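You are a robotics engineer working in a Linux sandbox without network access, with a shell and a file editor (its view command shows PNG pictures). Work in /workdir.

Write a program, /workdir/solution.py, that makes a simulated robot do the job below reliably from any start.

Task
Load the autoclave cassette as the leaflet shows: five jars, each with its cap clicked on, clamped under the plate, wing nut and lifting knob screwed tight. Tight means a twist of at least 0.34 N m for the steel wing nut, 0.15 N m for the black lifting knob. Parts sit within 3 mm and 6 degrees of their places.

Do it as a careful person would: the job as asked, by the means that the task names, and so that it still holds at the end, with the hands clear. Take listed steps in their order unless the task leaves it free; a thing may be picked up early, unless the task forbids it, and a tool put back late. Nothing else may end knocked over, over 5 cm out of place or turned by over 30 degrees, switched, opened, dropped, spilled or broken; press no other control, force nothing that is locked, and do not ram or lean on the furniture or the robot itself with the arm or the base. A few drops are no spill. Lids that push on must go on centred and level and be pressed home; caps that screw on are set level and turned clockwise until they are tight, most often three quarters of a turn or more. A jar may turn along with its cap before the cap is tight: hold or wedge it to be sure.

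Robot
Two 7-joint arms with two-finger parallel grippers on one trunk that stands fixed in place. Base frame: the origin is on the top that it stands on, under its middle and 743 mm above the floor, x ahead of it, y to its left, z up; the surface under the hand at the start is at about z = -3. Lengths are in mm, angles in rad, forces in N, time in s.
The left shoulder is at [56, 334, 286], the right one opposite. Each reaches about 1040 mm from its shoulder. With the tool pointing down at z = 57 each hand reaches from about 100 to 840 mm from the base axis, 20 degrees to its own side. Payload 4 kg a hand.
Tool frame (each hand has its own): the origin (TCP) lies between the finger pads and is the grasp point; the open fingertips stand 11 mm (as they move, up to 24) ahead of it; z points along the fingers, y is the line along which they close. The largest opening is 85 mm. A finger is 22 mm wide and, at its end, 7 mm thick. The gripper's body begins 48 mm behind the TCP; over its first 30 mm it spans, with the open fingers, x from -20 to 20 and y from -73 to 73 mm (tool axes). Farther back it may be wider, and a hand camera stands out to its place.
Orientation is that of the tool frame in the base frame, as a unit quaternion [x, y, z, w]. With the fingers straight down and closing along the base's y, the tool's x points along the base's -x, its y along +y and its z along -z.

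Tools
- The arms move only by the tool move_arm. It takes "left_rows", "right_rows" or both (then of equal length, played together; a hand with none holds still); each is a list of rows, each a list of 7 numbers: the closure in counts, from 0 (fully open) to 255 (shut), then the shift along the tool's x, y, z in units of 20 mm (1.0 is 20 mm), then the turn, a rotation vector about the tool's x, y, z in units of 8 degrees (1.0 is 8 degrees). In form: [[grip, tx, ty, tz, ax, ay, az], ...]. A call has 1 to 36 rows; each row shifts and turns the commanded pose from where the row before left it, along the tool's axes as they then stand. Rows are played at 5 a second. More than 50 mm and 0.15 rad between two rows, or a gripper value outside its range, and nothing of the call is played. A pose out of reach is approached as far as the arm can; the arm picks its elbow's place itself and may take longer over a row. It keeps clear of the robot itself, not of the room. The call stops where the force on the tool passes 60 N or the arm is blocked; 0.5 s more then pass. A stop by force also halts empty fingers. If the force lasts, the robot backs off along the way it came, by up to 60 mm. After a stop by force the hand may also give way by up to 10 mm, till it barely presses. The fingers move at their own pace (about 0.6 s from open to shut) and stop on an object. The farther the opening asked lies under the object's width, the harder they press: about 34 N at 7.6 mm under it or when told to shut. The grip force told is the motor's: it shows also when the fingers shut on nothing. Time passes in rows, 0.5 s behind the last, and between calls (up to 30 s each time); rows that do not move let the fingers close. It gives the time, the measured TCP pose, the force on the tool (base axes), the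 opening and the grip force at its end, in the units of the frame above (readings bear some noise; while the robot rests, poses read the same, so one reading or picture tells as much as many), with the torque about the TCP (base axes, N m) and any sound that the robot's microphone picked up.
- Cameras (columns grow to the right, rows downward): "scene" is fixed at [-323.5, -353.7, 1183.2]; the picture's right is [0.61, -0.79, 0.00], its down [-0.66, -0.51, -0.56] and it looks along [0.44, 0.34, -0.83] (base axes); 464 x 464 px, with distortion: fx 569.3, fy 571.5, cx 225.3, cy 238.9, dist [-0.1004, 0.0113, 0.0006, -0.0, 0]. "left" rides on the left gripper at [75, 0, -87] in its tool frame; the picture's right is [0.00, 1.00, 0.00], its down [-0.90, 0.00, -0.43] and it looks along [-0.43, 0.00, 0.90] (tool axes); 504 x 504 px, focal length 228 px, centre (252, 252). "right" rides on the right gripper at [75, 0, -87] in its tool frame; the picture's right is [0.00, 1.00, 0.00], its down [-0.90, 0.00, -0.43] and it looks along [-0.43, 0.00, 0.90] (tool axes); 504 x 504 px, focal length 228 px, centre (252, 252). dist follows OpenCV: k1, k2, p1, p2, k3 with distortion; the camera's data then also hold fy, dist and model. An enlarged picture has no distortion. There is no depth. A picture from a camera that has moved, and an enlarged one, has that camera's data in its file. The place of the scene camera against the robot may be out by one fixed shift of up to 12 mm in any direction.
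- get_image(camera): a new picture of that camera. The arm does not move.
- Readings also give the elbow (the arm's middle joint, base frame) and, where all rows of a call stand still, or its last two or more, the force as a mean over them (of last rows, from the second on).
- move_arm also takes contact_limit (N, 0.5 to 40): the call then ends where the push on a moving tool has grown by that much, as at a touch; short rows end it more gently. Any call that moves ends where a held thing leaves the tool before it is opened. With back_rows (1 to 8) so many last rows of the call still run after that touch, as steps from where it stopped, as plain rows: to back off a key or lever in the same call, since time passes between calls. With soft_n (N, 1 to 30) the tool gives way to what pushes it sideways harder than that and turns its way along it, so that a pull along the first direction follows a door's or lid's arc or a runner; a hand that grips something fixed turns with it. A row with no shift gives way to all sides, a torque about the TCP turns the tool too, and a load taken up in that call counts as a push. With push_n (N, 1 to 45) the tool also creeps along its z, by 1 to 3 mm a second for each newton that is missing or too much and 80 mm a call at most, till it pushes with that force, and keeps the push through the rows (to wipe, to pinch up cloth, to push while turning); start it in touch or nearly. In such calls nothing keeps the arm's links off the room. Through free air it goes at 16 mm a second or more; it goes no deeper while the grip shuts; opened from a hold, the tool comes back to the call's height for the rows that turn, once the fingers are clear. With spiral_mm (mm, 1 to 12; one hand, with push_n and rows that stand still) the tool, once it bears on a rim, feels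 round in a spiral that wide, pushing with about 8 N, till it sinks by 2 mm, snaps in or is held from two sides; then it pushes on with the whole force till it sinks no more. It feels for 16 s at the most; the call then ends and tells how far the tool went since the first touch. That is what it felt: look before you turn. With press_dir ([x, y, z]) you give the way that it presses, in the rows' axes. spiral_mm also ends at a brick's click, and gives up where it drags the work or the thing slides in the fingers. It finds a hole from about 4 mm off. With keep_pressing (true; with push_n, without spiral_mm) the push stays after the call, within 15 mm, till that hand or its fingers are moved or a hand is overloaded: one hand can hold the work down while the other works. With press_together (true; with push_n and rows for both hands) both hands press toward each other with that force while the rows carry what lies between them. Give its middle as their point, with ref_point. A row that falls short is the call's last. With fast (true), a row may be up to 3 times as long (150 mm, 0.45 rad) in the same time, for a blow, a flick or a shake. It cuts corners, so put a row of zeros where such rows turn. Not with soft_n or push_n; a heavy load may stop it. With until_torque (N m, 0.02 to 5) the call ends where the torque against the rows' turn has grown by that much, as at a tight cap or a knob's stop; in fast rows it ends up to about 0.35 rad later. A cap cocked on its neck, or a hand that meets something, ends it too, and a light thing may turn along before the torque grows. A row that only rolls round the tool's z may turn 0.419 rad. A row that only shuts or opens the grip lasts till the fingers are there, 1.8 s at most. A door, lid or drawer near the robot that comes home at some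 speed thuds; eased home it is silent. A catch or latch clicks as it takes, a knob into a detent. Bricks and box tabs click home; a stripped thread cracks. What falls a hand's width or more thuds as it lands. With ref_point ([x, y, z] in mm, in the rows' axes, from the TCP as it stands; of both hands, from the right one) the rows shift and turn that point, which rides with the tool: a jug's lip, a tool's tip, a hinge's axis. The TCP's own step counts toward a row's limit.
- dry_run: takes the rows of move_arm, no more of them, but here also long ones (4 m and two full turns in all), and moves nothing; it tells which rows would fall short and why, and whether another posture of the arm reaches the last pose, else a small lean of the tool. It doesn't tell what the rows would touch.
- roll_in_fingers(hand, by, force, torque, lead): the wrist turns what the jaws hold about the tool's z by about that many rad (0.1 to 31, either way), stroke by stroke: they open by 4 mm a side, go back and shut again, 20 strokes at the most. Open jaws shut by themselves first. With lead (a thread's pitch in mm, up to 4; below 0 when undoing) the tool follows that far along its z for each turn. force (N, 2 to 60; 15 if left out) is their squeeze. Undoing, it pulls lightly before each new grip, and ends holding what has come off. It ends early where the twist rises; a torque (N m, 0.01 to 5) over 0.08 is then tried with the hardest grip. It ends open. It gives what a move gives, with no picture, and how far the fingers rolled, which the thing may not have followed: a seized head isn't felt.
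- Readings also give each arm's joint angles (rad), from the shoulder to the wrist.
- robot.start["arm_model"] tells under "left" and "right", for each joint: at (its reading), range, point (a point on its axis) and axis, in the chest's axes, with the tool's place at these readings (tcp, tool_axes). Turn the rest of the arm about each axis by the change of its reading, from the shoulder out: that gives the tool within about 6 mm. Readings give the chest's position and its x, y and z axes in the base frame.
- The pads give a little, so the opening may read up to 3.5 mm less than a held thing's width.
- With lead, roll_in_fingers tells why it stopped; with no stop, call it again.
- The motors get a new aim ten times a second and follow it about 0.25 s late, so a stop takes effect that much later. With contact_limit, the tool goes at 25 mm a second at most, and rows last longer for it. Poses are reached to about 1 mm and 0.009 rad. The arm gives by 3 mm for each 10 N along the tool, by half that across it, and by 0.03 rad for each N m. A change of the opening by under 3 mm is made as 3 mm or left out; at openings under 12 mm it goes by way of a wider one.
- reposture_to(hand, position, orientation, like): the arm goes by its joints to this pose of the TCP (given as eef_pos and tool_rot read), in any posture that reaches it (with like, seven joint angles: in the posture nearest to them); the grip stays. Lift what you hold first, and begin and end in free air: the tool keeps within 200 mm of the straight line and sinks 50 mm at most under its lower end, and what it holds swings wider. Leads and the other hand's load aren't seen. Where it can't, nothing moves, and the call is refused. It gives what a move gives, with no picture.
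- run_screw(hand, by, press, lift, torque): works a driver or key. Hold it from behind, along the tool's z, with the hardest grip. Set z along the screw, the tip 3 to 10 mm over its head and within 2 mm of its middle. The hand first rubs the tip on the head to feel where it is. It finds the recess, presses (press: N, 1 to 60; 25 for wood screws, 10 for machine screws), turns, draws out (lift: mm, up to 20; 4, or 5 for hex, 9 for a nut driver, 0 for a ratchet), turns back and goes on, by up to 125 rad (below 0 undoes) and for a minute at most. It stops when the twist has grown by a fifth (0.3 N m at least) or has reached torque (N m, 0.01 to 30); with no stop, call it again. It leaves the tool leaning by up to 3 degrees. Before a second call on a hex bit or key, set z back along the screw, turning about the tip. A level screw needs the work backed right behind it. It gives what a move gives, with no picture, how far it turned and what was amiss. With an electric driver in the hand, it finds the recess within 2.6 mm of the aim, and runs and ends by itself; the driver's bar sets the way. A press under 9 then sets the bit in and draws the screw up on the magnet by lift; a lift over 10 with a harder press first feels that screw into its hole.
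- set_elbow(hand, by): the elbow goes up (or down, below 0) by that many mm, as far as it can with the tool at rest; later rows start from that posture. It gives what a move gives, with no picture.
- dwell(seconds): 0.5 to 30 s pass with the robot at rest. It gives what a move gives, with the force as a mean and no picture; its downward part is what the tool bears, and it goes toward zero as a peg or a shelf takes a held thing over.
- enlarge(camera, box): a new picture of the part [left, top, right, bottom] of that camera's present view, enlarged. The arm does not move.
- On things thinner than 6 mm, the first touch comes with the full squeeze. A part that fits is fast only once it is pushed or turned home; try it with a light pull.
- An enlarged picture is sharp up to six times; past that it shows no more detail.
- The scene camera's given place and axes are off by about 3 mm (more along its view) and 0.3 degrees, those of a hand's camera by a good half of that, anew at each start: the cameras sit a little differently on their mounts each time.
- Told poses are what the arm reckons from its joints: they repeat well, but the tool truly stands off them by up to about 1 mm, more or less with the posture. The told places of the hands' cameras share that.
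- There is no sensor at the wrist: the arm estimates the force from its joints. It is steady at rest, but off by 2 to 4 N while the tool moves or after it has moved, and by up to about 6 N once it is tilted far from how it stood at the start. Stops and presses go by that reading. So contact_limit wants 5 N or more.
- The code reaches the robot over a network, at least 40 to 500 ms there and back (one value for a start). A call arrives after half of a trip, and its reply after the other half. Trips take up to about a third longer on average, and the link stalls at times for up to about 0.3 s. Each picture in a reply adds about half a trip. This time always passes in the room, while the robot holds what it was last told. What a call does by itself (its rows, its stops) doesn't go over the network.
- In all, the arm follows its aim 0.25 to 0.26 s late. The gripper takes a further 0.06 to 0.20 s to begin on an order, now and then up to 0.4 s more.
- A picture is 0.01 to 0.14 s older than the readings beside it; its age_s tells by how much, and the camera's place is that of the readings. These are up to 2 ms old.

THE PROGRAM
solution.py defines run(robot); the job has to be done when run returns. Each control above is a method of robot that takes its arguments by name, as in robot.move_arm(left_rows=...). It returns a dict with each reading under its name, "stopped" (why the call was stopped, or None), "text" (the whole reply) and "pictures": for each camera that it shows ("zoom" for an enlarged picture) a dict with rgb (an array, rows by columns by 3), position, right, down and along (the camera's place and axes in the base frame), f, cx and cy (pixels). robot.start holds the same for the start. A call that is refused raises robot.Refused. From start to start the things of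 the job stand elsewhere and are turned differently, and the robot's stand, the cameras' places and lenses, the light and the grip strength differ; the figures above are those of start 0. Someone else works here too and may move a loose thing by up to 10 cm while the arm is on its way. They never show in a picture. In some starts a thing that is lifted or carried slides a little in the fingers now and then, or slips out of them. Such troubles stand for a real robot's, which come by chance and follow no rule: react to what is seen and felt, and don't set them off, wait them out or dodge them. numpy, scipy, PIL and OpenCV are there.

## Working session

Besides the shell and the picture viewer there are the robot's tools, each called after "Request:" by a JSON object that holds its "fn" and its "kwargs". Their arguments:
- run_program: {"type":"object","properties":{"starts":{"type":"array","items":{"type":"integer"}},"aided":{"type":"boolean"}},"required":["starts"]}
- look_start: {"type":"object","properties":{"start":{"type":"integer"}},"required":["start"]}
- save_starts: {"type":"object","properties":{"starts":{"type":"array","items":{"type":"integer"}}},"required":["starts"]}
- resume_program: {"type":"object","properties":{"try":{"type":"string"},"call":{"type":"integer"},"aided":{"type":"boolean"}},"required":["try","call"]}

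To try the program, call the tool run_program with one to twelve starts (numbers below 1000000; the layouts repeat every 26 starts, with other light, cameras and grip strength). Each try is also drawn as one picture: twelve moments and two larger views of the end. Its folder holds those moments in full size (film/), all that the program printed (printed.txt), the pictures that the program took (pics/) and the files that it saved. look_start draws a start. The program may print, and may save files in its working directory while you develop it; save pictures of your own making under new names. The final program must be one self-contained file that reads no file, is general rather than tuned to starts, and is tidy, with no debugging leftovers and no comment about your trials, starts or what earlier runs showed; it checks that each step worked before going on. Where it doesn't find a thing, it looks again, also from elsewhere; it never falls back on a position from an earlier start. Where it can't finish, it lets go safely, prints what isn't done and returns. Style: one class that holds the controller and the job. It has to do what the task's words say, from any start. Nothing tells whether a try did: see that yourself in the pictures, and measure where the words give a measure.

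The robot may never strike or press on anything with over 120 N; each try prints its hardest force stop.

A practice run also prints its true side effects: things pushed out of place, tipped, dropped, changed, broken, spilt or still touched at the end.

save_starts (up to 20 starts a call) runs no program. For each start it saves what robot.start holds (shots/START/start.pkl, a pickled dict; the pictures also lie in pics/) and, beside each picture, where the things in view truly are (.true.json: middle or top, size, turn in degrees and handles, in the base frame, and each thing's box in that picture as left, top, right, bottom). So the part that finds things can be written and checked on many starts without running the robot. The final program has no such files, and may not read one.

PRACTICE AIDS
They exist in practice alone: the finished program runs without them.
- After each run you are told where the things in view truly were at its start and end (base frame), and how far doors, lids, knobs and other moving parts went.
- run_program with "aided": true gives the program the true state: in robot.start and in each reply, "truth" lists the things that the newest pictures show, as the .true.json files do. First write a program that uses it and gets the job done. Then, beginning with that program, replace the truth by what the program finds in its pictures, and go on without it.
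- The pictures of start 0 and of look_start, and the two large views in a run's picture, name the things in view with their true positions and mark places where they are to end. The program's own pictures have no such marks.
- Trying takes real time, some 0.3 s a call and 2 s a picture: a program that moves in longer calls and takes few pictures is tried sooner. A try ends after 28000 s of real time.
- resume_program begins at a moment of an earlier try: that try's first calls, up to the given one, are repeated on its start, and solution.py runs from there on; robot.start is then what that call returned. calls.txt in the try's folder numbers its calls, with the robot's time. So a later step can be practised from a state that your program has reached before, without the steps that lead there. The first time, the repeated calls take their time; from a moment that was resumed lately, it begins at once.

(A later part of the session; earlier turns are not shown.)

```bash
cd /workdir && sed -n 1,420p loader.py
```

```text
"""Loads the autoclave cassette: jars, caps, plate, buffer ring, wing nut, lifting knob.

Lengths are in mm, angles in rad.  A pose is a pair (position, 3x3 axes).  A thing
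is a namespace with its kind and the pose (p, R) of the middle of its foot.
"""
from contextlib import suppress
from itertools import islice
from types import SimpleNamespace as Record

import cv2
import numpy as np
from scipy.ndimage import median_filter
from scipy.spatial.transform import Rotation

HANDS = ("left", "right")
UP = np.array([0.0, 0.0, 1.0])
AHEAD = np.array([1.0, 0.0, 0.0])
SIDEWAYS = np.array([0.0, 1.0, 0.0])
DOWNWARD = np.diag([-1.0, 1.0, -1.0])
DEG = np.pi / 180
UPPER_ARM, FOREARM = 421.0, 314.0
WRIST = 310.0                 # from the wrist's centre to the TCP
WRIST_REACH = (252.0, 712.0)  # from the shoulder to the wrist's centre
PARKING = {"left": (320.0, 320.0, 150.0), "right": (430.0, 20.0, 210.0)}  # from the shoulder
POSTURE = {"left": [-0.8, 0.35, 0, 1.1, 0, 1.7, 0], "right": [0.05, 0.35, 0, 0.85, 0, 1.95, 0]}  # the joints there
MEETING, FACING = (400, 70, 350), (0.2, 0.6, 0, 2, -1.6, 1.5)  # the place and the joints for a handover
SWIVEL = {"left": 28, "right": 17}  # degrees that an elbow may swing aside; the right one is near the window

# The table is surveyed from this height, over these places, in whole pictures and enlarged parts.
SURVEY_HEIGHT = 335.0
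SURVEY = {"right": [(450, -60), (250, -110), (370, -290), (260, -375)], "left": [(290, 130), (460, 330), (270, 540)]}
QUARTERS = [[20, 20, 280, 280], [224, 20, 484, 280], [122, 124, 382, 384]]

# The cassette, with heights counted from the table.
POCKET_CIRCLE = 60.0
FLOOR, ROD_TOP = 12.0, 142.0
SEAT = {"jar": 12.0, "cap": 74.0, "plate": 85.0, "ring": 105.0, "nut": 125.0, "knob": 142.0}
TOP = {"jar": 82.0, "cap": 85.0, "plate": 105.0, "ring": 117.0, "nut": 146.0, "knob": 176.0}
BOARD = np.array([290.0, 245.0, 8.0])
PITCH = 1.25
FAINT = 3.0                   # the gradient, in levels a pixel, at which an edge counts half
SURE = 0.15                   # by how much a score must pass a part's least one to end the search for it
GIVE = 0.3                    # of the arm along the tool, in mm for each N
TOPPLE = 32.0                 # the tilt, in degrees, from which the nut falls onto its foot
RELEASE = 11.0                # how much wider than a thing the jaws open to let it go

# Each part's size, the circles (radius, height) that it can rest on, and the least score at which
# a picture shows it.  Then how it is taken: the width and the height of the band that the pads
# hold, how far the fingertips should and must pass its middle, the jaws' opening before and during
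# the hold, and how far the hand may lean against the part's axis while fitting it.
PARTS = {
    "jar": Record(radius=25.5, height=70, hull=[(22, 0), (25, 4), (25, 54), (22, 70)], match=0.6,
                  width=50.6, band=52, depth=(7, 3), ajar=68, shut=0, lean=21),
    "cap": Record(radius=26, height=11.5, hull=[(26, 0), (25, 11.5)], match=0.62,
                  width=52, band=5.5, depth=(3.5, -1), ajar=66, shut=44, lean=21),
    "plate": Record(radius=86, height=20, hull=[(86, 0), (17, 0)], match=0.24,
                    width=33.6, band=13, depth=(6.5, 3), ajar=50, shut=0, lean=11),
    "ring": Record(radius=14, height=12, hull=[(14, 0), (14, 12)], match=0.6,
                   width=28, band=6, depth=(4, -2.5), ajar=42, shut=19, lean=11),
    "nut": Record(radius=26, height=21, hull=[(9, 0), (9, 12), (2, 21)], match=0.33,
                  width=18, band=7, depth=(5, -2.5), ajar=34, shut=0, lean=1),
    "knob": Record(radius=14, height=34, hull=[(7, 0), (14, 18), (14, 30), (10, 34)], match=0.45,
                   width=27.5, band=24, depth=(8, 2), ajar=44, shut=0, lean=1),
}

# How the nut and the knob are screwed down: the twist in N m (with a margin over what counts as
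# tight) and over how many readings it may be averaged, the turns that they run freely, the largest
# step after those in degrees, the height of the fingertips, the opening between strokes, and the
# push in N that keeps the cassette from turning along, where the other hand does not hold it.
SCREWS = {"nut": Record(twist=0.46, counts=(2, 3), turns=5.8, step=25, tips=121.5, ajar=62, push=0),
          "knob": Record(twist=0.26, counts=(1, 2, 5), turns=4.75, step=3, tips=154, ajar=42, push=15)}

# What the cameras see of each thing: a profile of (radius, height) turned round its axis, sharp
# circles (radius, height, and x, y if off the axis), polylines, and the height up to which it is
# of a strong, warm colour.  Of a jar they see the paste.
POCKETS = [(POCKET_CIRCLE * np.cos(a), POCKET_CIRCLE * np.sin(a)) for a in np.arange(5) * 72 * DEG]
WING_TIP = 14.5
WING = [(9, 13), (16, 21), (24, 20.5), (25.7, WING_TIP), (20.5, 5.5), (9, 2.5)]
SHAPES = {
    "jar": Record(profile=[(23.2, 5), (23.2, 53), (19.75, 59.5), (19.75, 62.8)], lines=[], warm=65,
                  circles=[(19.75, 62.8), (19.8, 70)]),
    "cap": Record(profile=[(26, 0), (26, 1.3), (25.3, 2), (25.3, 10.3), (24.3, 11.5)], lines=[], warm=12,
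                  circles=[(24.3, 11.5), (25.3, 10.3), (22.7, 0), (26, 0)]),
    "ring": Record(profile=[(14, 0), (14, 11.8)], circles=[(r, h) for r in (4.7, 14) for h in (0, 11.8)],
                   lines=[], warm=13),
    "knob": Record(profile=[(7, 0), (7, 12), (14, 18), (14, 30), (10, 34)], lines=[], warm=11.5,
                   circles=[(10, 34), (7, 12), (7, 0), (4, 0)]),
    "nut": Record(profile=[(9, 0), (9, 12)], circles=[(r, h) for r in (4, 9) for h in (0, 12)], warm=-1,
                  lines=[[(x * end, y, z) for x, z in WING] for end in (-1, 1) for y in (-1.9, 1.9)]),
    "plate": Record(profile=[], circles=[(86.2, 3.3), (16.4, 19.5), (4.45, 19.7)], lines=[], warm=-1),
    "rod": Record(profile=[(4, 120), (4, 141), (3, 142)], circles=[(3, 142)], lines=[], warm=-1),
    "dots": Record(profile=[], circles=[(10.85, 12, *xy) for xy in POCKETS], lines=[], warm=-1),
    "board": Record(profile=[], circles=[], warm=-1,
                    lines=[[BOARD * (x / 2, y / 2, 1) for x, y in ((1, 1), (-1, 1), (-1, -1), (1, -1), (1, 1))]]),
    "sill": Record(profile=[], circles=[], warm=-1, lines=[[(x, 0, 123) for x in (-120, 80, 280)]]),
    "leaflet": Record(profile=[], circles=[], warm=-1,
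                      lines=[[(60, -210, 119), (0, -210, 0), (0, 210, 0), (60, 210, 119)]]),
}


def changed(record, **fields):
    return Record(**{**vars(record), **fields})


def turn(axis, angle):
    """Rotation matrices about an axis, for one angle or many."""
    return Rotation.from_rotvec(np.multiply.outer(angle, axis)).as_matrix()


def swing(a, b):
    """The least rotation that takes unit vector a to unit vector b."""
    axis = np.cross(a, b)
    size = np.linalg.norm(axis)
    return turn(axis / size if size > 1e-9 else AHEAD, np.arctan2(size, np.dot(a, b)))


def rotvec(R):
    return Rotation.from_matrix(R).as_rotvec()


def wrap(angle):
    return (angle + np.pi) % (2 * np.pi) - np.pi


def ring_of(radius, height, n):
    """n points round the z axis."""
    a = np.arange(n) * 2 * np.pi / n
    return np.stack([radius * np.cos(a), radius * np.sin(a), np.full(n, float(height))], -1)


def tool_axes(heading, pitch=0.0):
    """Fingers down with the camera behind the heading, then pitched toward the camera."""
    return turn(UP, heading) @ turn(SIDEWAYS, pitch) @ DOWNWARD


def heading_of(R):
    """The heading that the tool would have if it were swung upright."""
    x, z = R[..., 0], R[..., 2]
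    flat = x[..., :2] + (x[..., 2] / (1 - z[..., 2]))[..., None] * z[..., :2]
    return np.arctan2(-flat[..., 1], -flat[..., 0])


def fingertip(width):
    """How far the fingertips stand ahead of the TCP at an opening."""
    return 0.94 * np.sqrt(57.15 ** 2 - (width / 2 - 5) ** 2) - 29.5


def hand_spheres(width):
    """Spheres (x, y, z, radius) that cover the hand and wrist; the first twelve are fingertip corners."""
    tip, half = fingertip(width), width / 2
    both = (-1, 1)
    spheres = [(x, s * (half + y), tip, 0) for s in both for x in (-11, 0, 11) for y in (0, 7)]
    spheres += [(x, s * (half + 6.5), tip - z, 6.5) for s in both for x in (-5, 5) for z in (11, 23, 35)]
    for s in both:
        spheres += [(0, s * (half + 19), tip - 51, 14), (0, s * (half * 0.7 + 31), -56, 14),
                    (0, s * (half * 0.35 + 45), -78, 14), (0, s * (half / 2 + 12), -48, 20), (0, s * 22, -75, 22)]
    spheres += [(0, 0, -z, 40) for z in (120, 150, 180, 210, 240)] + [(0, 0, -275, 50), (0, 0, -WRIST, 55)]
    spheres += [(-44, 0, -92, 17), (-44, 0, -112, 17), (83, 0, -97, 21), (55, 0, -113, 12)]
    spheres += [(62, y, -148, 22) for y in (-30, 0, 30)]
    return np.array(spheres, float)


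def camera_of(picture):
    return Record(rgb=np.asarray(picture["rgb"], np.uint8), p=np.array(picture["position"], float),
                  R=np.array([picture[axis] for axis in ("right", "down", "along")], float).T,
                  f=picture["f"], c=np.array([picture["cx"], picture["cy"]]) - 0.5)


def corrected(camera, correction):
    """The camera shifted and turned in its own axes."""
    return changed(camera, p=camera.p + camera.R @ correction[:3], R=camera.R @ turn(correction[3:], 1.0))


def project(camera, points):
    local = (points - camera.p) @ camera.R
    return camera.c + camera.f * local[..., :2] / np.maximum(local[..., 2:], 1.0)


def cast(camera, pixels, height):
    """Where the rays through pixels meet a level plane."""
    flat = (np.asarray(pixels, float) - camera.c) / camera.f
    rays = flat @ camera.R[:, :2].T + camera.R[:, 2]
    return camera.p + rays * ((height - camera.p[2]) / np.minimum(rays[..., 2:], -1e-3))


def hand_mask(camera):
    """One where the picture is not hidden by the hand's own fingers."""
    tip, half, (p, R) = fingertip(camera.width), camera.width / 2, camera.tool
    blocks = [[(12.5, half - 1, half + 9, tip + 1), (12.5, half - 1, half + 9, tip - 42)],
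              [(14, half, half + 16, tip - 9), (15, half, half + 22, tip - 50)],
              [(21, half - 2, half + 34, tip - 36), (21, 0, 75, -72)], [(32, 0, 30, -58), (38, 0, 45, -90)]]
    mask = np.ones(camera.rgb.shape[:2], np.uint8)
    for block in blocks:
        for side in (-1, 1):
            corners = [(s * x, side * y, z) for x, *ys, z in block for y in ys for s in (-1, 1)]
            cv2.fillConvexPoly(mask, cv2.convexHull(project(camera, p + corners @ R.T).astype(np.int32)), 0)
    return mask


def analyse(picture):
    """The picture with its colour gradients, its thin edges, and where it is strongly and warmly coloured."""
    camera = changed(picture, blurred={})
    smooth = cv2.GaussianBlur(camera.rgb.astype(np.float32) / 255, (0, 0), 0.9)
    lab = cv2.cvtColor(smooth, cv2.COLOR_RGB2Lab) * np.float32([2.55, 2, 2])
    gx, gy = (cv2.Sobel(lab, cv2.CV_32F, *order, scale=1 / 8) for order in ((1, 0), (0, 1)))
    camera.tensor = np.dstack([(gx * gx).sum(-1), (gx * gy).sum(-1), (gy * gy).sum(-1)]) * camera.free[..., None]
    xx, xy, yy = np.moveaxis(camera.tensor, -1, 0)
    size = np.sqrt(xx + yy) + 1e-6
    thin = cv2.Canny((gx * 16).astype(np.int16), (gy * 16).astype(np.int16), 20, 40, L2gradient=True) > 0
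    # An edge is a vector at twice its angle, so that its two senses add up and clutter cancels.
    camera.edges = np.dstack([xx - yy, 2 * xy]) * (thin / size / (size + FAINT))[..., None]
    hue, saturation, value = np.moveaxis(cv2.cvtColor(smooth, cv2.COLOR_RGB2HSV), -1, 0)
    camera.warm = (np.clip((saturation - 0.36) / 0.14, 0, 1) * ((hue < 68) | (hue > 335)) * (value > 0.13)
                   * camera.free).astype(np.float32)
    return camera


def details(pictures, point, radius, count=3):
    """The analysed surroundings of a point, in the sharpest picture from each of the nearest places."""
    chosen = {}
    for camera in sorted(pictures, key=lambda c: np.linalg.norm(c.p - point) ** 2 / c.f):
        pixel, size = project(camera, point), len(camera.rgb)
        half = 1.25 * radius * camera.f / max((point - camera.p) @ camera.R[:, 2], 1)
        inside = min(*pixel, *(size - pixel)) > min(0.4 * half, 30)
        if inside and len(chosen) < count and not any(np.allclose(camera.p, place, atol=10) for place in chosen):
            (left, top), (right, bottom) = np.clip([pixel - half, pixel + half], 0, size).astype(int)
            crop = {name: getattr(camera, name)[top:bottom, left:right] for name in ("rgb", "free")}
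            if camera.free[int(pixel[1]), int(pixel[0])]:
                chosen[tuple(camera.p)] = analyse(changed(camera, **crop, c=camera.c - (left, top)))
    return list(chosen.values())


def clutter(pictures, points):
    """How much the pictures show at level points that is warmly coloured or has edges in all directions."""
    total, weight = 0.0, 1e-3
    for picture in pictures:
        camera = analyse(picture)
        height = camera.p[2] - points[0, 0, 2]
        sigma = 8 * camera.f / height
        layers = cv2.GaussianBlur(np.dstack([camera.edges, np.linalg.norm(camera.edges, axis=-1), camera.warm]),
                                  (0, 0), sigma)
        busy = (layers[..., 2] - np.linalg.norm(layers[..., :2], axis=-1)) * sigma + 0.6 * layers[..., 3]
        seen = cv2.remap(np.dstack([busy, camera.free]).astype(np.float32), np.float32(project(camera, points)),
                         None, cv2.INTER_LINEAR)
        trust = seen[..., 1] * (height / np.linalg.norm(points - camera.p, axis=-1)) ** 6
        total, weight = total + trust * np.sqrt(np.abs(seen[..., 0])), weight + trust
    return (total / (weight + 0.05)) ** 2


def edge_map(camera, sigma):
    """The edges, spread over about sigma pixels, with the warmth and the hand's mask."""
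    sigma = 1.4 ** max(0, round(np.log(sigma) / np.log(1.4)))
    if sigma not in camera.blurred:
        spread = cv2.GaussianBlur(camera.edges, (0, 0), sigma) * (2.5 * sigma)
        stack = np.dstack([spread, cv2.GaussianBlur(camera.warm, (0, 0), sigma / 2), camera.free])
        stack[[0, -1]] = stack[:, [0, -1]] = 0
        camera.blurred[sigma] = stack
    return camera.blurred[sigma]


def blocked(profile, points, rays):
    """Whether rays from points pass through a turned body."""
    if not profile:
        return np.zeros(len(points), bool)
    radii, heights = np.transpose(profile)
    path = points[:, None] + rays[:, None] * np.geomspace(0.6, 2 * radii.max() + heights[-1], 22)[:, None]
    inside = np.hypot(path[..., 0], path[..., 1]) < np.interp(path[..., 2], heights, radii, 0, 0) - 0.15
    return inside.any(-1)


def contour(thing, camera):
    """The edges of a thing that a camera sees: points, normals in the picture, and which have warmth inside."""
    shape, eye = SHAPES.get(thing.kind) or thing.shape, (camera.p - thing.p) @ thing.R
    points, tangents, sharp = [], [], []
    openness = min(1, 0.35 + abs(eye[2]) / np.linalg.norm(eye))
    for circle in dict.fromkeys(shape.circles + shape.profile):
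        ring = ring_of(1, 0, int(np.clip(circle[0] * 2, 30, 44) * openness))
        points.append(ring * circle[0] + [*(circle[2:] or (0, 0)), circle[1]])
        tangents.append(np.cross(UP, ring))
        sharp += [circle in shape.circles] * len(ring)
    segments = [(a, b, True) for line in shape.lines for a, b in zip(line, line[1:])]
    if thing.kind == "nut":
        # A wing's edge shows if the face or the rim that meet in it is turned to the camera.
        segments = [(a, b, True) for a, b, _ in segments
                    if max(a[1] * (eye - a)[1], a[0] * np.cross(np.subtract(b, a), SIDEWAYS) @ (eye - a)) > 0]
    for (r0, h0), (r1, h1) in zip(shape.profile, shape.profile[1:]):
        cosine = (r0 + (r1 - r0) / (h1 - h0) * (eye[2] - h0)) / (np.hypot(*eye[:2]) + 1e-6)
        for a in np.arctan2(eye[1], eye[0]) + np.arccos(np.clip(cosine, -1, 1)) * np.array([-1, 1]):
            if abs(cosine) < 0.95 and h1 - h0 > 3:
                segments.append((*((r * np.cos(a), r * np.sin(a), h) for r, h in ((r0, h0), (r1, h1))), False))
    for a, b, is_sharp in segments:
        along = np.subtract(b, a)
        n = int(np.clip(np.linalg.norm(np.cross(along, eye - a)) / np.linalg.norm(eye - a) / 2.5, 1, 40))
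        points.append(a + along * (np.arange(n)[:, None] + 0.5) / n)
        tangents.append(np.tile(along / np.linalg.norm(along), (n, 1)))
        sharp += [is_sharp] * n
    points, tangents = np.vstack(points), np.vstack(tangents)
    rays = (eye - points) / np.linalg.norm(eye - points, axis=-1, keepdims=True)
    outline = ~blocked(shape.profile, points, -rays)
    keep = ~blocked(shape.profile, points, rays) & (outline | sharp)
    points, tangents, outline = points[keep], tangents[keep], outline[keep]
    world = thing.p + points @ thing.R.T
    pixels = project(camera, world)
    normals = (project(camera, world + 0.1 * tangents @ thing.R.T) - pixels)[:, ::-1] * [1, -1]
    outward = pixels - project(camera, thing.p + points[:, 2:] * thing.R[:, 2])
    normals /= np.copysign(np.linalg.norm(normals, axis=-1) + 1e-9, (normals * outward).sum(-1))[:, None]
    return world, normals, outline & (points[:, 2] < shape.warm)


def agreement(thing, pictures, shifts, blur):
    """How well the pictures show a thing at each of several shifts: in its edges, and in its colour."""
    sums = np.zeros((4, len(shifts)))
    for camera in pictures:
        world, normals, warm = contour(thing, camera)
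        local = ((world - camera.p) @ camera.R).astype(np.float32)
        scale = camera.f / max(np.median(local[:, 2]), 50)
        local = local + (shifts @ camera.R).astype(np.float32)[:, None]
        pixels = np.float32(camera.c) + np.float32(camera.f) * local[..., :2] / np.maximum(local[..., 2:], 1)
        stack = edge_map(camera, blur * scale)
        seen = cv2.remap(stack, pixels, None, cv2.INTER_LINEAR)
        nx, ny = np.float32(normals).T
        sums[0] += np.minimum(seen[..., 0] * (nx * nx - ny * ny) + seen[..., 1] * 2 * nx * ny, 0.8).sum(-1) / 0.8
        sums[1] += seen[..., 3].sum(-1) + 0.1 * len(world) / len(pictures)
        if warm.any():
            step = np.float32(normals[warm] * max(1.5, max(blur, 2.5) * scale))
            inner, outer = (cv2.remap(stack, pixels[:, warm] + s * step, None, cv2.INTER_LINEAR) for s in (-1, 1))
            sums[2] += (inner - outer)[..., 2].sum(-1)
            sums[3] += inner[..., 3].sum(-1) + 0.1 * warm.sum() / len(pictures)
    return sums[0] / (sums[1] + 1e-6), sums[2] / (sums[3] + 3)


def refine(thing, pictures, spread, reach=3.0, axes=np.eye(3), camera_spread=np.full(6, 1e-6)):
    """Fits a thing's pose to the nearest edges in the pictures.

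    The spread says how far it may shift and turn along the axes; camera_spread does the same for
    a correction that all the cameras share.  Returns the fitted thing and that correction.
    """
    spread, change = np.r_[spread, camera_spread], np.zeros(12)
    pivot = thing.p + thing.R[:, 2] * (PARTS[thing.kind].band if thing.kind in PARTS else 0)

    def moved():
        spin = turn(axes @ change[3:6], 1.0)
        return changed(thing, p=pivot + axes @ change[:3] + spin @ (thing.p - pivot), R=spin @ thing.R)

    for window in (reach, reach / 2.5, min(0.6, reach / 4)):
        slopes, offsets, weights, grain = [], [], [], []
        for camera in (corrected(picture, change[6:]) for picture in pictures):
            world, normals, _ = contour(moved(), camera)
            local = (world - camera.p) @ camera.R
            depth = np.maximum(local[:, 2:], 1)
            pull = np.c_[normals, -(normals * local[:, :2] / depth).sum(-1)] @ camera.R.T * camera.f / depth
            scale = np.linalg.norm(pull, axis=-1, keepdims=True)
            pull /= scale
            along = np.linspace(-1, 1, 61) * np.maximum(2.5 * window * scale, 3)
            pixels = project(camera, world)[:, None] + along[..., None] * normals[:, None]
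            xx, xy, yy = np.moveaxis(cv2.remap(camera.tensor, np.float32(pixels), None, cv2.INTER_CUBIC), -1, 0)
            nx, ny = normals.T[..., None]
            size = np.sqrt(np.maximum(0, (xx - yy) * (nx * nx - ny * ny) + 4 * xy * nx * ny - 0.5 * (xx + yy)))
            peak = (size[:, 1:-1] > size[:, :-2]) & (size[:, 1:-1] >= size[:, 2:])
            weights.append(peak * (size / (size + FAINT))[:, 1:-1] ** 2)
            offsets.append((along / scale)[:, 1:-1])
            grain.append(np.maximum(0.3, 0.7 / scale))
            slopes.append(np.c_[pull @ axes, np.cross(world - pivot - axes @ change[:3], pull) @ axes,
                                -pull @ camera.R, -np.cross(world - camera.p, pull) @ camera.R])
        slopes, offsets, weights, grain = map(np.vstack, (slopes, offsets, weights, grain))
        offsets = offsets + (slopes @ change)[:, None]
        for sigma in np.geomspace(window, window / 2.5, 6):
            sigma = np.maximum(sigma, grain)
            belief = weights * np.exp(-0.5 * ((offsets - (slopes @ change)[:, None]) / sigma) ** 2)
            belief /= (belief.sum(-1, keepdims=True) + 0.1) * sigma ** 2 * 6
            change = np.linalg.solve(slopes.T * belief.sum(-1) @ slopes + np.diag(spread ** -2.0),
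                                     slopes.T @ (belief * offsets).sum(-1))
    fitted = moved()
    cameras = [corrected(picture, change[6:]) for picture in pictures]
    fitted.edges, fitted.colour = np.mean([agreement(fitted, cameras, np.zeros((1, 3)), blur) for blur in (0.2, 0.5)], (0, 2))
    return fitted, change[6:]


def middle_of(thing):
    return thing.p + thing.R[:, 2] * PARTS[thing.kind].height / 2


def posed(kind, middle, R):
    return Record(kind=kind, p=middle - R[:, 2] * PARTS[kind].height / 2, R=R)


def attitudes(kind, point):
    """The ways in which a part can rest over a point of the ground: upright, upside down or lying."""
    part = PARTS[kind]
    upright = turn(UP, np.arange(0, 180 if kind == "nut" else 1, 15) * DEG)
    ways = [(R, part.height / 2) for R in upright]
    if kind in ("jar", "cap", "knob"):
        ways += [(R @ DOWNWARD, part.height / 2) for R in upright]
    if kind not in ("cap", "plate"):
        for tilt, roll in ((90, 15), (90, -15), (128, 0)) if kind == "nut" else ((90, 0),):
            lying = turn(AHEAD, tilt * DEG) @ turn(UP, roll * DEG)
            ways += [(R @ lying, part.width / 2) for R in turn(UP, np.arange(0, 360, 22.5) * DEG)]
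    return [posed(kind, point + height * UP, R) for R, height in ways]


def scan(guesses, pictures, reach, blur, axes=np.eye(3)):
    """Each guess moved to its best place on a grid along the first two axes, best first."""
    steps = np.linspace(-reach, reach, 2 * int(reach / (1.3 * blur) + 0.7) + 1)
    shifts = np.stack(np.meshgrid(steps, steps), -1).reshape(-1, 2) @ axes[:, :2].T
    found = []
    for guess in guesses:
        scores = np.hstack([np.dot((1, 0.5), agreement(guess, pictures, batch, blur))
                            for batch in np.array_split(shifts, len(shifts) // 2000 + 1)])
        found.append(changed(guess, p=guess.p + shifts[scores.argmax()], score=scores.max()))
    return sorted(found, key=lambda thing: -thing.score)


class CassetteLoader:
    """The arm controller, the vision and the job."""

    def __init__(self, robot):
        self.robot = robot
        self.state = robot.start
        chest = np.array(robot.start["chest position"], float)
        self.shoulder = {}
```

```bash
cd /workdir && sed -n 420,800p loader.py
```

```text
        self.shoulder = {}
        for hand in HANDS:
            points = np.array(robot.start["arm_model"][hand]["point"], float)
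            self.shoulder[hand] = chest + [*points[0, :2], points[1, 2]]
        self.aim = {hand: self.pose(hand) for hand in HANDS}
        self.mount, self.correction = {}, {hand: np.zeros(6) for hand in HANDS}
        for hand, (p, R) in self.aim.items():
            camera = camera_of(robot.start["pictures"][hand])
            self.mount[hand] = Record(p=(camera.p - p) @ R, R=R.T @ camera.R, f=camera.f, c=camera.c,
                                      size=len(camera.rgb))
        self.opening = dict.fromkeys(HANDS, 85.0)
        self.held = dict.fromkeys(HANDS)
        self.parked = dict.fromkeys(HANDS, False)
        self.sounds = []
        self.knocks = 0
        self.table = 0.0
        self.things = []
        self.boards = []
        self.leaflet = self.sill = None
        self.cassette = Record(p=np.array([340.0, 0.0, self.table]), R=np.eye(3))  # where the search for it begins
        self.filled = {kind: set() for kind in PARTS}
        self.lost_at = None
        self.misses = []
        self.failed_grasps = []
        self.searches = 0

    # ------------------------------------------------------------------ moving

    def call(self, control, **arguments):
        reply = getattr(self.robot, control)(**arguments)
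        if "left_eef_pos" in reply:
            self.state = reply
        if reply.get("heard"):
            self.sounds += [sound.strip() for sound in str(reply["heard"]).split(",")]
        return reply

    def pose(self, hand):
        return (np.array(self.state[hand + "_eef_pos"], float),
                Rotation.from_quat(self.state[hand + "_tool_rot"]).as_matrix())

    def nearer_hand(self, point):
        return min(HANDS, key=lambda hand: np.linalg.norm(point - self.shoulder[hand]) + 200 * self.parked[hand])

    def rows(self, hand, poses, step, angle=0.145):
        """Rows of move_arm that lead from the commanded pose through the poses."""
        grip = float(np.clip(round((85.2 - self.opening[hand]) / 0.336), 0, 255)) if self.opening[hand] else 255.0
        rows, (p0, R0) = [], self.aim[hand]
        for p, R in poses:
            spin = rotvec(R0.T @ R)
            n = int(max(1, np.ceil(np.linalg.norm(p - p0) / step), np.ceil(np.linalg.norm(spin) / angle)))
            for i in range(n):
                shift = (R0 @ turn(spin, i / n)).T @ (p - p0) / n
                rows.append([grip, *(shift / 20).tolist(), *(spin / n / (8 * DEG)).tolist()])
            p0, R0 = p, R
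        return rows

    def play(self, hand, poses, step=49.0, rest=0, angle=0.145, **options):
        """Moves through the poses.  Returns why the move ended early, or None."""
        start, end = self.aim[hand][0], poses[-1]
        rows = self.rows(hand, list(poses) + [end] * rest, step, angle)
        self.parked[hand] = False
        for first in range(0, len(rows), 36):
            reply = self.call("move_arm", **{hand + "_rows": rows[first:first + 36]}, **options)
            trouble = reply["stopped"] or next((key for key in reply if "out of reach" in key), None)
            if trouble:
                break
        p, R = self.pose(hand)
        way = end[0] - start
        if trouble and "row's line" in trouble and len(poses) == 1 and way.any():
            self.aim[hand] = (start + way * np.dot(p - start, way) / np.dot(way, way), end[1])
        elif trouble:
            self.aim[hand] = (p, R)
        elif rest and not options:
            # The commanded pose is never told, so it is re-estimated whenever the hand rests in free air.
            error, twist = p - end[0], rotvec(R @ end[1].T)
            gain = 1.0 if np.linalg.norm(error) > 2.5 or np.linalg.norm(twist) > 0.015 else 0.3
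            self.aim[hand] = (end[0] + gain * error, turn(twist, gain) @ end[1])
        else:
            self.aim[hand] = end
        return trouble

    def shift(self, hand, by, **options):
        p, R = self.aim[hand]
        return self.play(hand, [(p + by, R)], **options)

    def rise(self, hand, height):
        """Lifts the hand straight up to a height over the table."""
        self.shift(hand, UP * max(1.0, self.table + height - self.aim[hand][0][2]), step=25, rest=2)

    def jaws(self, hand, width):
        """Sets the opening (0 shuts the jaws) and returns the opening reached."""
        self.opening[hand] = reached = width
        for _ in range(4):
            self.play(hand, [self.aim[hand]])
            before, reached = reached, self.state[hand + "_gripper_width"]
            if min(abs(reached - before), abs(reached - width)) < 1.5:
                break
        return reached

    def feasible(self, hand, poses):
        """Asks the arm whether it can follow the poses from where it stands."""
        rows = self.rows(hand, poses, 400.0, 1.0)
        try:
            return "every row is in reach" in self.call("dry_run", **{hand + "_rows": rows})["text"]
        except self.robot.Refused:
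            return False

    def arm_terms(self, hand, p, R):
        """The wrist's distance from the shoulder, its bearing, and the tool's roll from mid-range."""
        wrist = p - WRIST * R[..., 2] - self.shoulder[hand]
        bearing = np.arctan2(wrist[..., 1], wrist[..., 0])
        return np.linalg.norm(wrist, axis=-1), bearing, wrap(heading_of(R) - bearing - np.pi)

    def wrist_bend(self, hand, p, R):
        """How far the wrist is from straight, with the elbow up.  A sideways bend counts for less."""
        distance, bearing, _ = self.arm_terms(hand, p, R)
        dip = np.arccos(np.clip((FOREARM ** 2 + distance ** 2 - UPPER_ARM ** 2) / (2 * FOREARM * distance), -1, 1))
        dip = dip - np.arcsin(((p - WRIST * R[..., 2])[..., 2] - self.shoulder[hand][2]) / distance)
        ahead, aside, up = np.moveaxis(np.einsum("...i,...ij->...j", R[..., 2], turn(UP, bearing)), -1, 0)
        return -ahead * np.sin(dip) - up * np.cos(dip) + 0.45 * np.abs(aside)

    def in_reach(self, hand, p, R, slack=0.0):
        """Whether poses lie in the arm's reach with the elbow up and the wrist well bent."""
        distance, bearing, roll = self.arm_terms(hand, p, R)
        return ((distance > WRIST_REACH[0] - 4 * slack) & (distance < WRIST_REACH[1] + 10 * slack)
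                & (np.abs(roll) < (155 + 30 * slack) * DEG) & (np.abs(bearing) < 125 * DEG)
                & (self.wrist_bend(hand, p, R) > 0.22 - 0.08 * slack))

    def present_roll(self, hand):
        """The roll from mid-range, on the branch that the wrist's joints are on."""
        joints = self.state[hand + "_joint angles"]
        rough = (joints[6] + joints[4] * np.cos(joints[5])) * (-1 if hand == "left" else 1)
        return rough + wrap(self.arm_terms(hand, *self.aim[hand])[2] - rough)

    def sweep(self, hand, start, end, arc):
        """Poses from start to end, straight or round the shoulder, that never roll through the wrist's stop."""
        bearings = [self.arm_terms(hand, *pose)[1] for pose in (start, end)]
        headings = [bearings[0] + self.present_roll(hand), bearings[1] + self.arm_terms(hand, *end)[2]]
        hub = self.shoulder[hand] * [1, 1, 0]
        frames = [turn(UP, -b * arc) for b in bearings]
        places = [F @ (pose[0] - hub) for F, pose in zip(frames, (start, end))]
        leans = [F @ pose[1][:, 2] for F, pose in zip(frames, (start, end))]

        def pose_at(t):
            F = turn(UP, arc * np.interp(t, (0, 1), bearings))
            lean = F @ (leans[0] + t * (leans[1] - leans[0]))
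            R = swing(-UP, lean / np.linalg.norm(lean)) @ tool_axes(np.interp(t, (0, 1), headings) + np.pi)
            return hub + F @ (places[0] + t * (places[1] - places[0])), R

        fine = [pose_at(t) for t in np.linspace(0, 1, 13)]
        rows = max(max(np.linalg.norm(b[0] - a[0]) / 48, np.linalg.norm(rotvec(a[1].T @ b[1])) / 0.14)
                   for a, b in zip(fine, fine[1:])) * 12
        return [pose_at(t) for t in np.linspace(0, 1, int(rows) + 2)]

    def route(self, hand, goal, then=()):
        """The lowest clear way to the goal (up, across, down) that the arm can follow, or None."""
        start = self.aim[hand]
        if np.linalg.norm(goal[0] - start[0]) < 130 and np.linalg.norm(rotvec(start[1].T @ goal[1])) < 0.5:
            ways = [(start[0][2], goal[0][2], 0)]
        else:
            ways = []
        floor = (min if self.leaflet else max)(start[0][2], goal[0][2])
        for level in np.arange(floor, max(self.table + 380, floor + 1), 20):
            ways += [(max(level, start[0][2]), max(level, goal[0][2]), arc) for arc in (0, 1)]
        asked = 0
        for z0, z1, arc in dict.fromkeys(ways):
            ends = [(np.r_[p[:2], z], R) for (p, R), z in ((start, z0), (goal, z1))]
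            across = self.sweep(hand, *ends, arc)
            points = np.array([p for p, _ in across])
            axes = np.array([R for _, R in across])
            if not self.in_reach(hand, points[1:], axes[1:], slack=1.0).all():
                continue
            below = np.linspace(ends[1][0], goal[0], 8)
            points = np.vstack([points, (points[1:] + points[:-1]) / 2, below])
            axes = np.vstack([axes, axes[1:], [goal[1]] * len(below)])
            if self.clearance(points, axes, self.opening[hand], self.held[hand], ground=True).min() < 12:
                continue
            coarse = across[:-1:max(2, len(across) // 12)]
            if self.feasible(hand, coarse + [ends[1], goal] + list(then)):
                rise = [ends[0]] * 2 if z0 > start[0][2] else []
                return rise + across[1:] + ([ends[1], goal] if z1 > goal[0][2] else [])
            asked += 1
            if asked == 3:
                break
        return None

    def travel(self, hand, goal, then=(), rest=2):
        """Goes to the goal if there is a way there, and on to the poses that are to follow."""
        self.park(HANDS[hand == "left"])
        if self.twisted(hand, 1.7):
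            self.park(hand)
        return self.follow(hand, self.route(hand, goal, then), rest)

    def follow(self, hand, way, rest=0):
        """Plays a route in legs, between which the elbow is kept up."""
        if way is None:
            return False
        legs = np.array_split(np.arange(len(way)), len(way) // 11 + 1)
        for leg in legs:
            if self.play(hand, [way[i] for i in leg], rest=rest * (leg is legs[-1])):
                self.knocks += "left the tool" not in self.state["text"]
                if self.knocks > 2:
                    raise RuntimeError("the arm keeps meeting something on its way")
                return False
            self.raise_elbow(hand)
        return True

    def swivel(self, hand):
        """How far the elbow has swung from its highest place round the line from shoulder to wrist."""
        p, R = self.pose(hand)
        line = p - WRIST * R[:, 2] - self.shoulder[hand]
        side = np.cross(UP, line)
        elbow = self.state[hand + "_elbow"] - self.shoulder[hand]
        return np.arctan2(elbow @ side * np.linalg.norm(line), elbow @ np.cross(line, side))

    def raise_elbow(self, hand):
        if abs(self.swivel(hand)) > SWIVEL[hand] * DEG:
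            with suppress(self.robot.Refused):
                self.call("set_elbow", hand=hand, by=300)

    def twisted(self, hand, limit):
        """Whether the upper arm has rolled past a limit, or the wrist has folded over."""
        joints = self.state[hand + "_joint angles"]
        return abs(joints[2]) > limit or abs(joints[4]) > 2.3 or joints[5] < 0

    def park(self, hand):
        """Moves an arm up and out of the other's way, and back into its usual posture."""
        if self.parked[hand]:
            return
        pose = self.outward(hand, self.shoulder[hand] + PARKING[hand])
        if not self.follow(hand, self.route(hand, pose)) or self.twisted(hand, 0.8):
            self.rise(hand, 380)
            for _ in range(3):
                if not self.reposture(hand, pose, POSTURE[hand]) or not self.twisted(hand, 0.8):
                    break
        self.parked[hand] = True

    def reposture(self, hand, pose, joints):
        """Goes by the joints, through free air, to a pose.  Tells whether it got there."""
        with suppress(self.robot.Refused):
            self.call("reposture_to", hand=hand, position=pose[0].tolist(), like=joints,
                      orientation=Rotation.from_matrix(pose[1]).as_quat().tolist())
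            self.aim[hand] = self.pose(hand)
            self.play(hand, [self.aim[hand]], rest=2)
        return np.linalg.norm(self.aim[hand][0] - pose[0]) < 5

    def outward(self, hand, place, roll=0.0, pitch=0.0):
        """The pose at a place whose camera stands on the side away from the shoulder."""
        p = np.array(place, float)
        away = p - self.shoulder[hand]
        return p, tool_axes(np.arctan2(away[1], away[0]) + np.pi + roll, pitch)

    # --------------------------------------------------------------- obstacles

    def seat(self, kind, index):
        """Where a part's foot rests in the cassette; the nut's and the knob's before they are screwed down."""
        aside = POCKETS[index] if kind in ("jar", "cap") else (0, 0)
        return self.cassette.p + self.cassette.R @ (*aside, SEAT[kind])

    def free_seats(self, kind):
        return [index for index in range(5 if kind in ("jar", "cap") else 1) if index not in self.filled[kind]]

    def due(self):
        """The kind of part that goes in next, or None."""
        return next((kind for kind in PARTS if self.free_seats(kind)), None)

    def seat_under(self, thing):
        """The free seat that a part sits on, or None."""
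        play = (4.5, 4.5, 13 if thing.kind in SCREWS else 4.5)
        return next((index for index in self.free_seats(thing.kind) if thing.R[2, 2] > np.cos(7 * DEG)
                     and np.linalg.norm((thing.p - self.seat(thing.kind, index)) / play) < 1), None)

    def tiers(self):
        """The cassette and its load, as upright cylinders (x, y, radius, top)."""
        tiers = [(*self.cassette.p[:2], 92, self.table + 24)]
        tiers += [(*self.cassette.p[:2], 86, self.table + 88.5) for _ in self.filled["plate"]]
        for kind, part in PARTS.items():
            radius = part.width / 2 if kind == "plate" else part.radius
            tiers += [(*self.seat(kind, index)[:2], radius, self.table + TOP[kind]) for index in self.filled[kind]]
        return tiers

    def posts(self, without):
        """What stands on the table, as upright cylinders (x, y, radius, top)."""
        posts = [(*s[:2], 46, s[2] + 50) for s in self.shoulder.values()] + [(0, 0, 60, self.table + 110)]
        for thing in self.things:
            if thing is without:
                continue
            part, axis = PARTS[thing.kind], thing.R[:, 2]
            rise = part.radius * np.hypot(*axis[:2])
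            if thing.kind == "plate":
                posts += [(*thing.p[:2], 86, thing.p[2] + 5 + rise), (*thing.p[:2], 17, thing.p[2] + 21)]
            else:
                ends = [thing.p + axis * h for h in (0, part.height)]
                top = max(end[2] for end in ends) + rise
                posts += [(*end[:2], part.radius, top) for end in ends[:1 + (rise > 1)]]
        return np.array(posts + self.tiers() + [(*self.cassette.p[:2], 7, self.table + ROD_TOP)], float)

    def ground(self, points, margin=1.5):
        """The height of the table, a board or the cassette under points."""
        height = np.full(points.shape[:-1], self.table)
        for board in self.boards:
            local = np.abs((points - board.p) @ board.R)[..., :2]
            height[(local < BOARD[:2] / 2 + margin).all(-1)] = self.table + BOARD[2]
        for x, y, radius, top in self.tiers():
            height[(np.hypot(points[..., 0] - x, points[..., 1] - y) < radius + margin) & (height < top)] = top
        return height

    def grounded(self, point):
        return np.r_[point[:2], self.ground(point[None], 0)]

    def room_distance(self, points):
        """Distance from the leaflet, the basket, the window, and its sill with the plants."""
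        if self.leaflet is None:
            return np.full(points.shape[:-1], np.inf)
        x, y, z = np.moveaxis((points - self.leaflet.p) @ self.leaflet.R, -1, 0)
        leaflet = np.maximum.reduce([0.45 * z - 0.893 * x, z - 270, np.abs(y) - 225])
        x, y, z = np.moveaxis((points - self.sill.p) @ self.sill.R, -1, 0)
        basket = np.maximum.reduce([(self.leaflet.p - self.sill.p) @ self.sill.R[:, 0] - 45 - x, y - 350, z - 128])
        return np.minimum.reduce([leaflet, basket, y + 45, np.maximum(y - 12, np.abs(z - 240) - 125)])

    def clearance(self, points, axes, width, held=None, without=None, ground=False):
        """The least distance of the hand, and of what it holds, from all obstacles, for each pose."""
        spheres = hand_spheres(held.width if held else width)
        if held:
            part = PARTS[held.kind]
            hull = np.vstack([ring_of(r, h, int(r / 3.5) + 1) for h in (0, min(part.height, 4 + 66 * (part.radius < 50)))
                              for r in np.arange(part.radius, -1, -21)])
            spheres = np.vstack([spheres, np.c_[held.p + hull @ held.R.T, np.zeros(len(hull))]])
        world = points[:, None] + np.einsum("nij,sj->nsi", axes, spheres[:, :3])
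        posts = self.posts(without)
        side = np.linalg.norm(world[:, :, None, :2] - posts[:, :2], axis=-1) - posts[:, 2]
        above = world[:, :, None, 2] - posts[:, 3]
        distance = np.where((side > 0) & (above > 0), np.hypot(side, above), np.maximum(side, above)).min(-1)
        distance = np.minimum(distance, self.room_distance(world)) - spheres[:, 3]
        height = world[..., 2] - spheres[:, 3] - self.ground(world, 10)
        if not ground:
            height[:, :24] = np.inf
        return np.minimum(distance, height).min(-1)

    # ------------------------------------------------------------ grasp planning

    def grips(self, thing):
        """All ways to put the pads on a thing: (tool axes, point between the pads, width, opening, penalty)."""
        part, axis = PARTS[thing.kind], thing.R[:, 2]

        def fan(frame, spins, leans=(0, 10, 20, 30, 38, 46)):
            leans = turn(SIDEWAYS, np.unique([*leans, *np.negative(leans)]) * DEG)
            spins = turn(UP, np.add.outer((0, 180), spins).ravel() * DEG)
            return (frame @ spins[:, None] @ leans @ DOWNWARD).reshape(-1, 3, 3)

        if abs(axis[2]) < 0.75:
            level, leans = turn(UP, np.arctan2(axis[1], axis[0])), (0, 15, 30, 38, 46, 54)
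            if thing.kind == "nut":
                # One wing tip lies on the ground, where a leaning pad hardly reaches it.
                return [(fan(level, [0], some), thing.p + WING_TIP * axis, 2 * part.radius, 64, penalty)
                        for some, penalty in ((leans[:1], 0), (leans[1:], 50))]
            point = thing.p + (part.band if thing.kind == "knob" else part.height / 2) * axis
            grips = [(fan(turn(axis, roll * DEG) @ level, [0], leans), point, part.width, part.ajar, abs(roll) / 2)
                     for roll in (0, 14, -14)]
            if thing.kind == "knob":
                grips += [(fan(level, [90], leans), middle_of(thing), part.height, 50, 70),
                          (fan(level, [18, -18, 32, -32, 72, -72], leans), point, part.width, 54, 45)]
            return grips
        own = thing.R if axis[2] > 0 else thing.R @ DOWNWARD
        point = middle_of(thing) + (part.band - part.height / 2) * (own[:, 2] if thing.kind == "jar" else axis)
        if thing.kind == "nut":
            return [(fan(own, [0]), point, part.width, part.ajar, 0),
                    (fan(own, [20, -20, 35, -35]), point, part.width, part.ajar, 4),
                    (fan(own, [90]), thing.p + WING_TIP * axis, 2 * part.radius, 64, 15)]
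        # One of the spins runs along the nearest board's edge.
        board = min(self.boards, key=lambda board: np.linalg.norm(board.p - thing.p), default=self.cassette)
        return [(fan(swing(UP, own[:, 2]) @ board.R, np.arange(0, 180, 15)), point, part.width, part.ajar, 0)]

    def posture_cost(self, hand, places, axes, roll_wanted=0.0):
        distance, _, roll = self.arm_terms(hand, places, axes)
        return (0.8 * (roll - roll_wanted) ** 2 + 8 * np.maximum(0, np.abs(roll) - 2)
                + 1.2 * np.abs(roll - self.present_roll(hand)) * (roll_wanted == 0)
                + 0.04 * np.maximum(0, distance - 620) + 0.1 * np.maximum(0, 275 - distance)
                + 25 * np.maximum(0, 0.55 - self.wrist_bend(hand, places, axes)))

    def grasps(self, thing, hands=HANDS):
```

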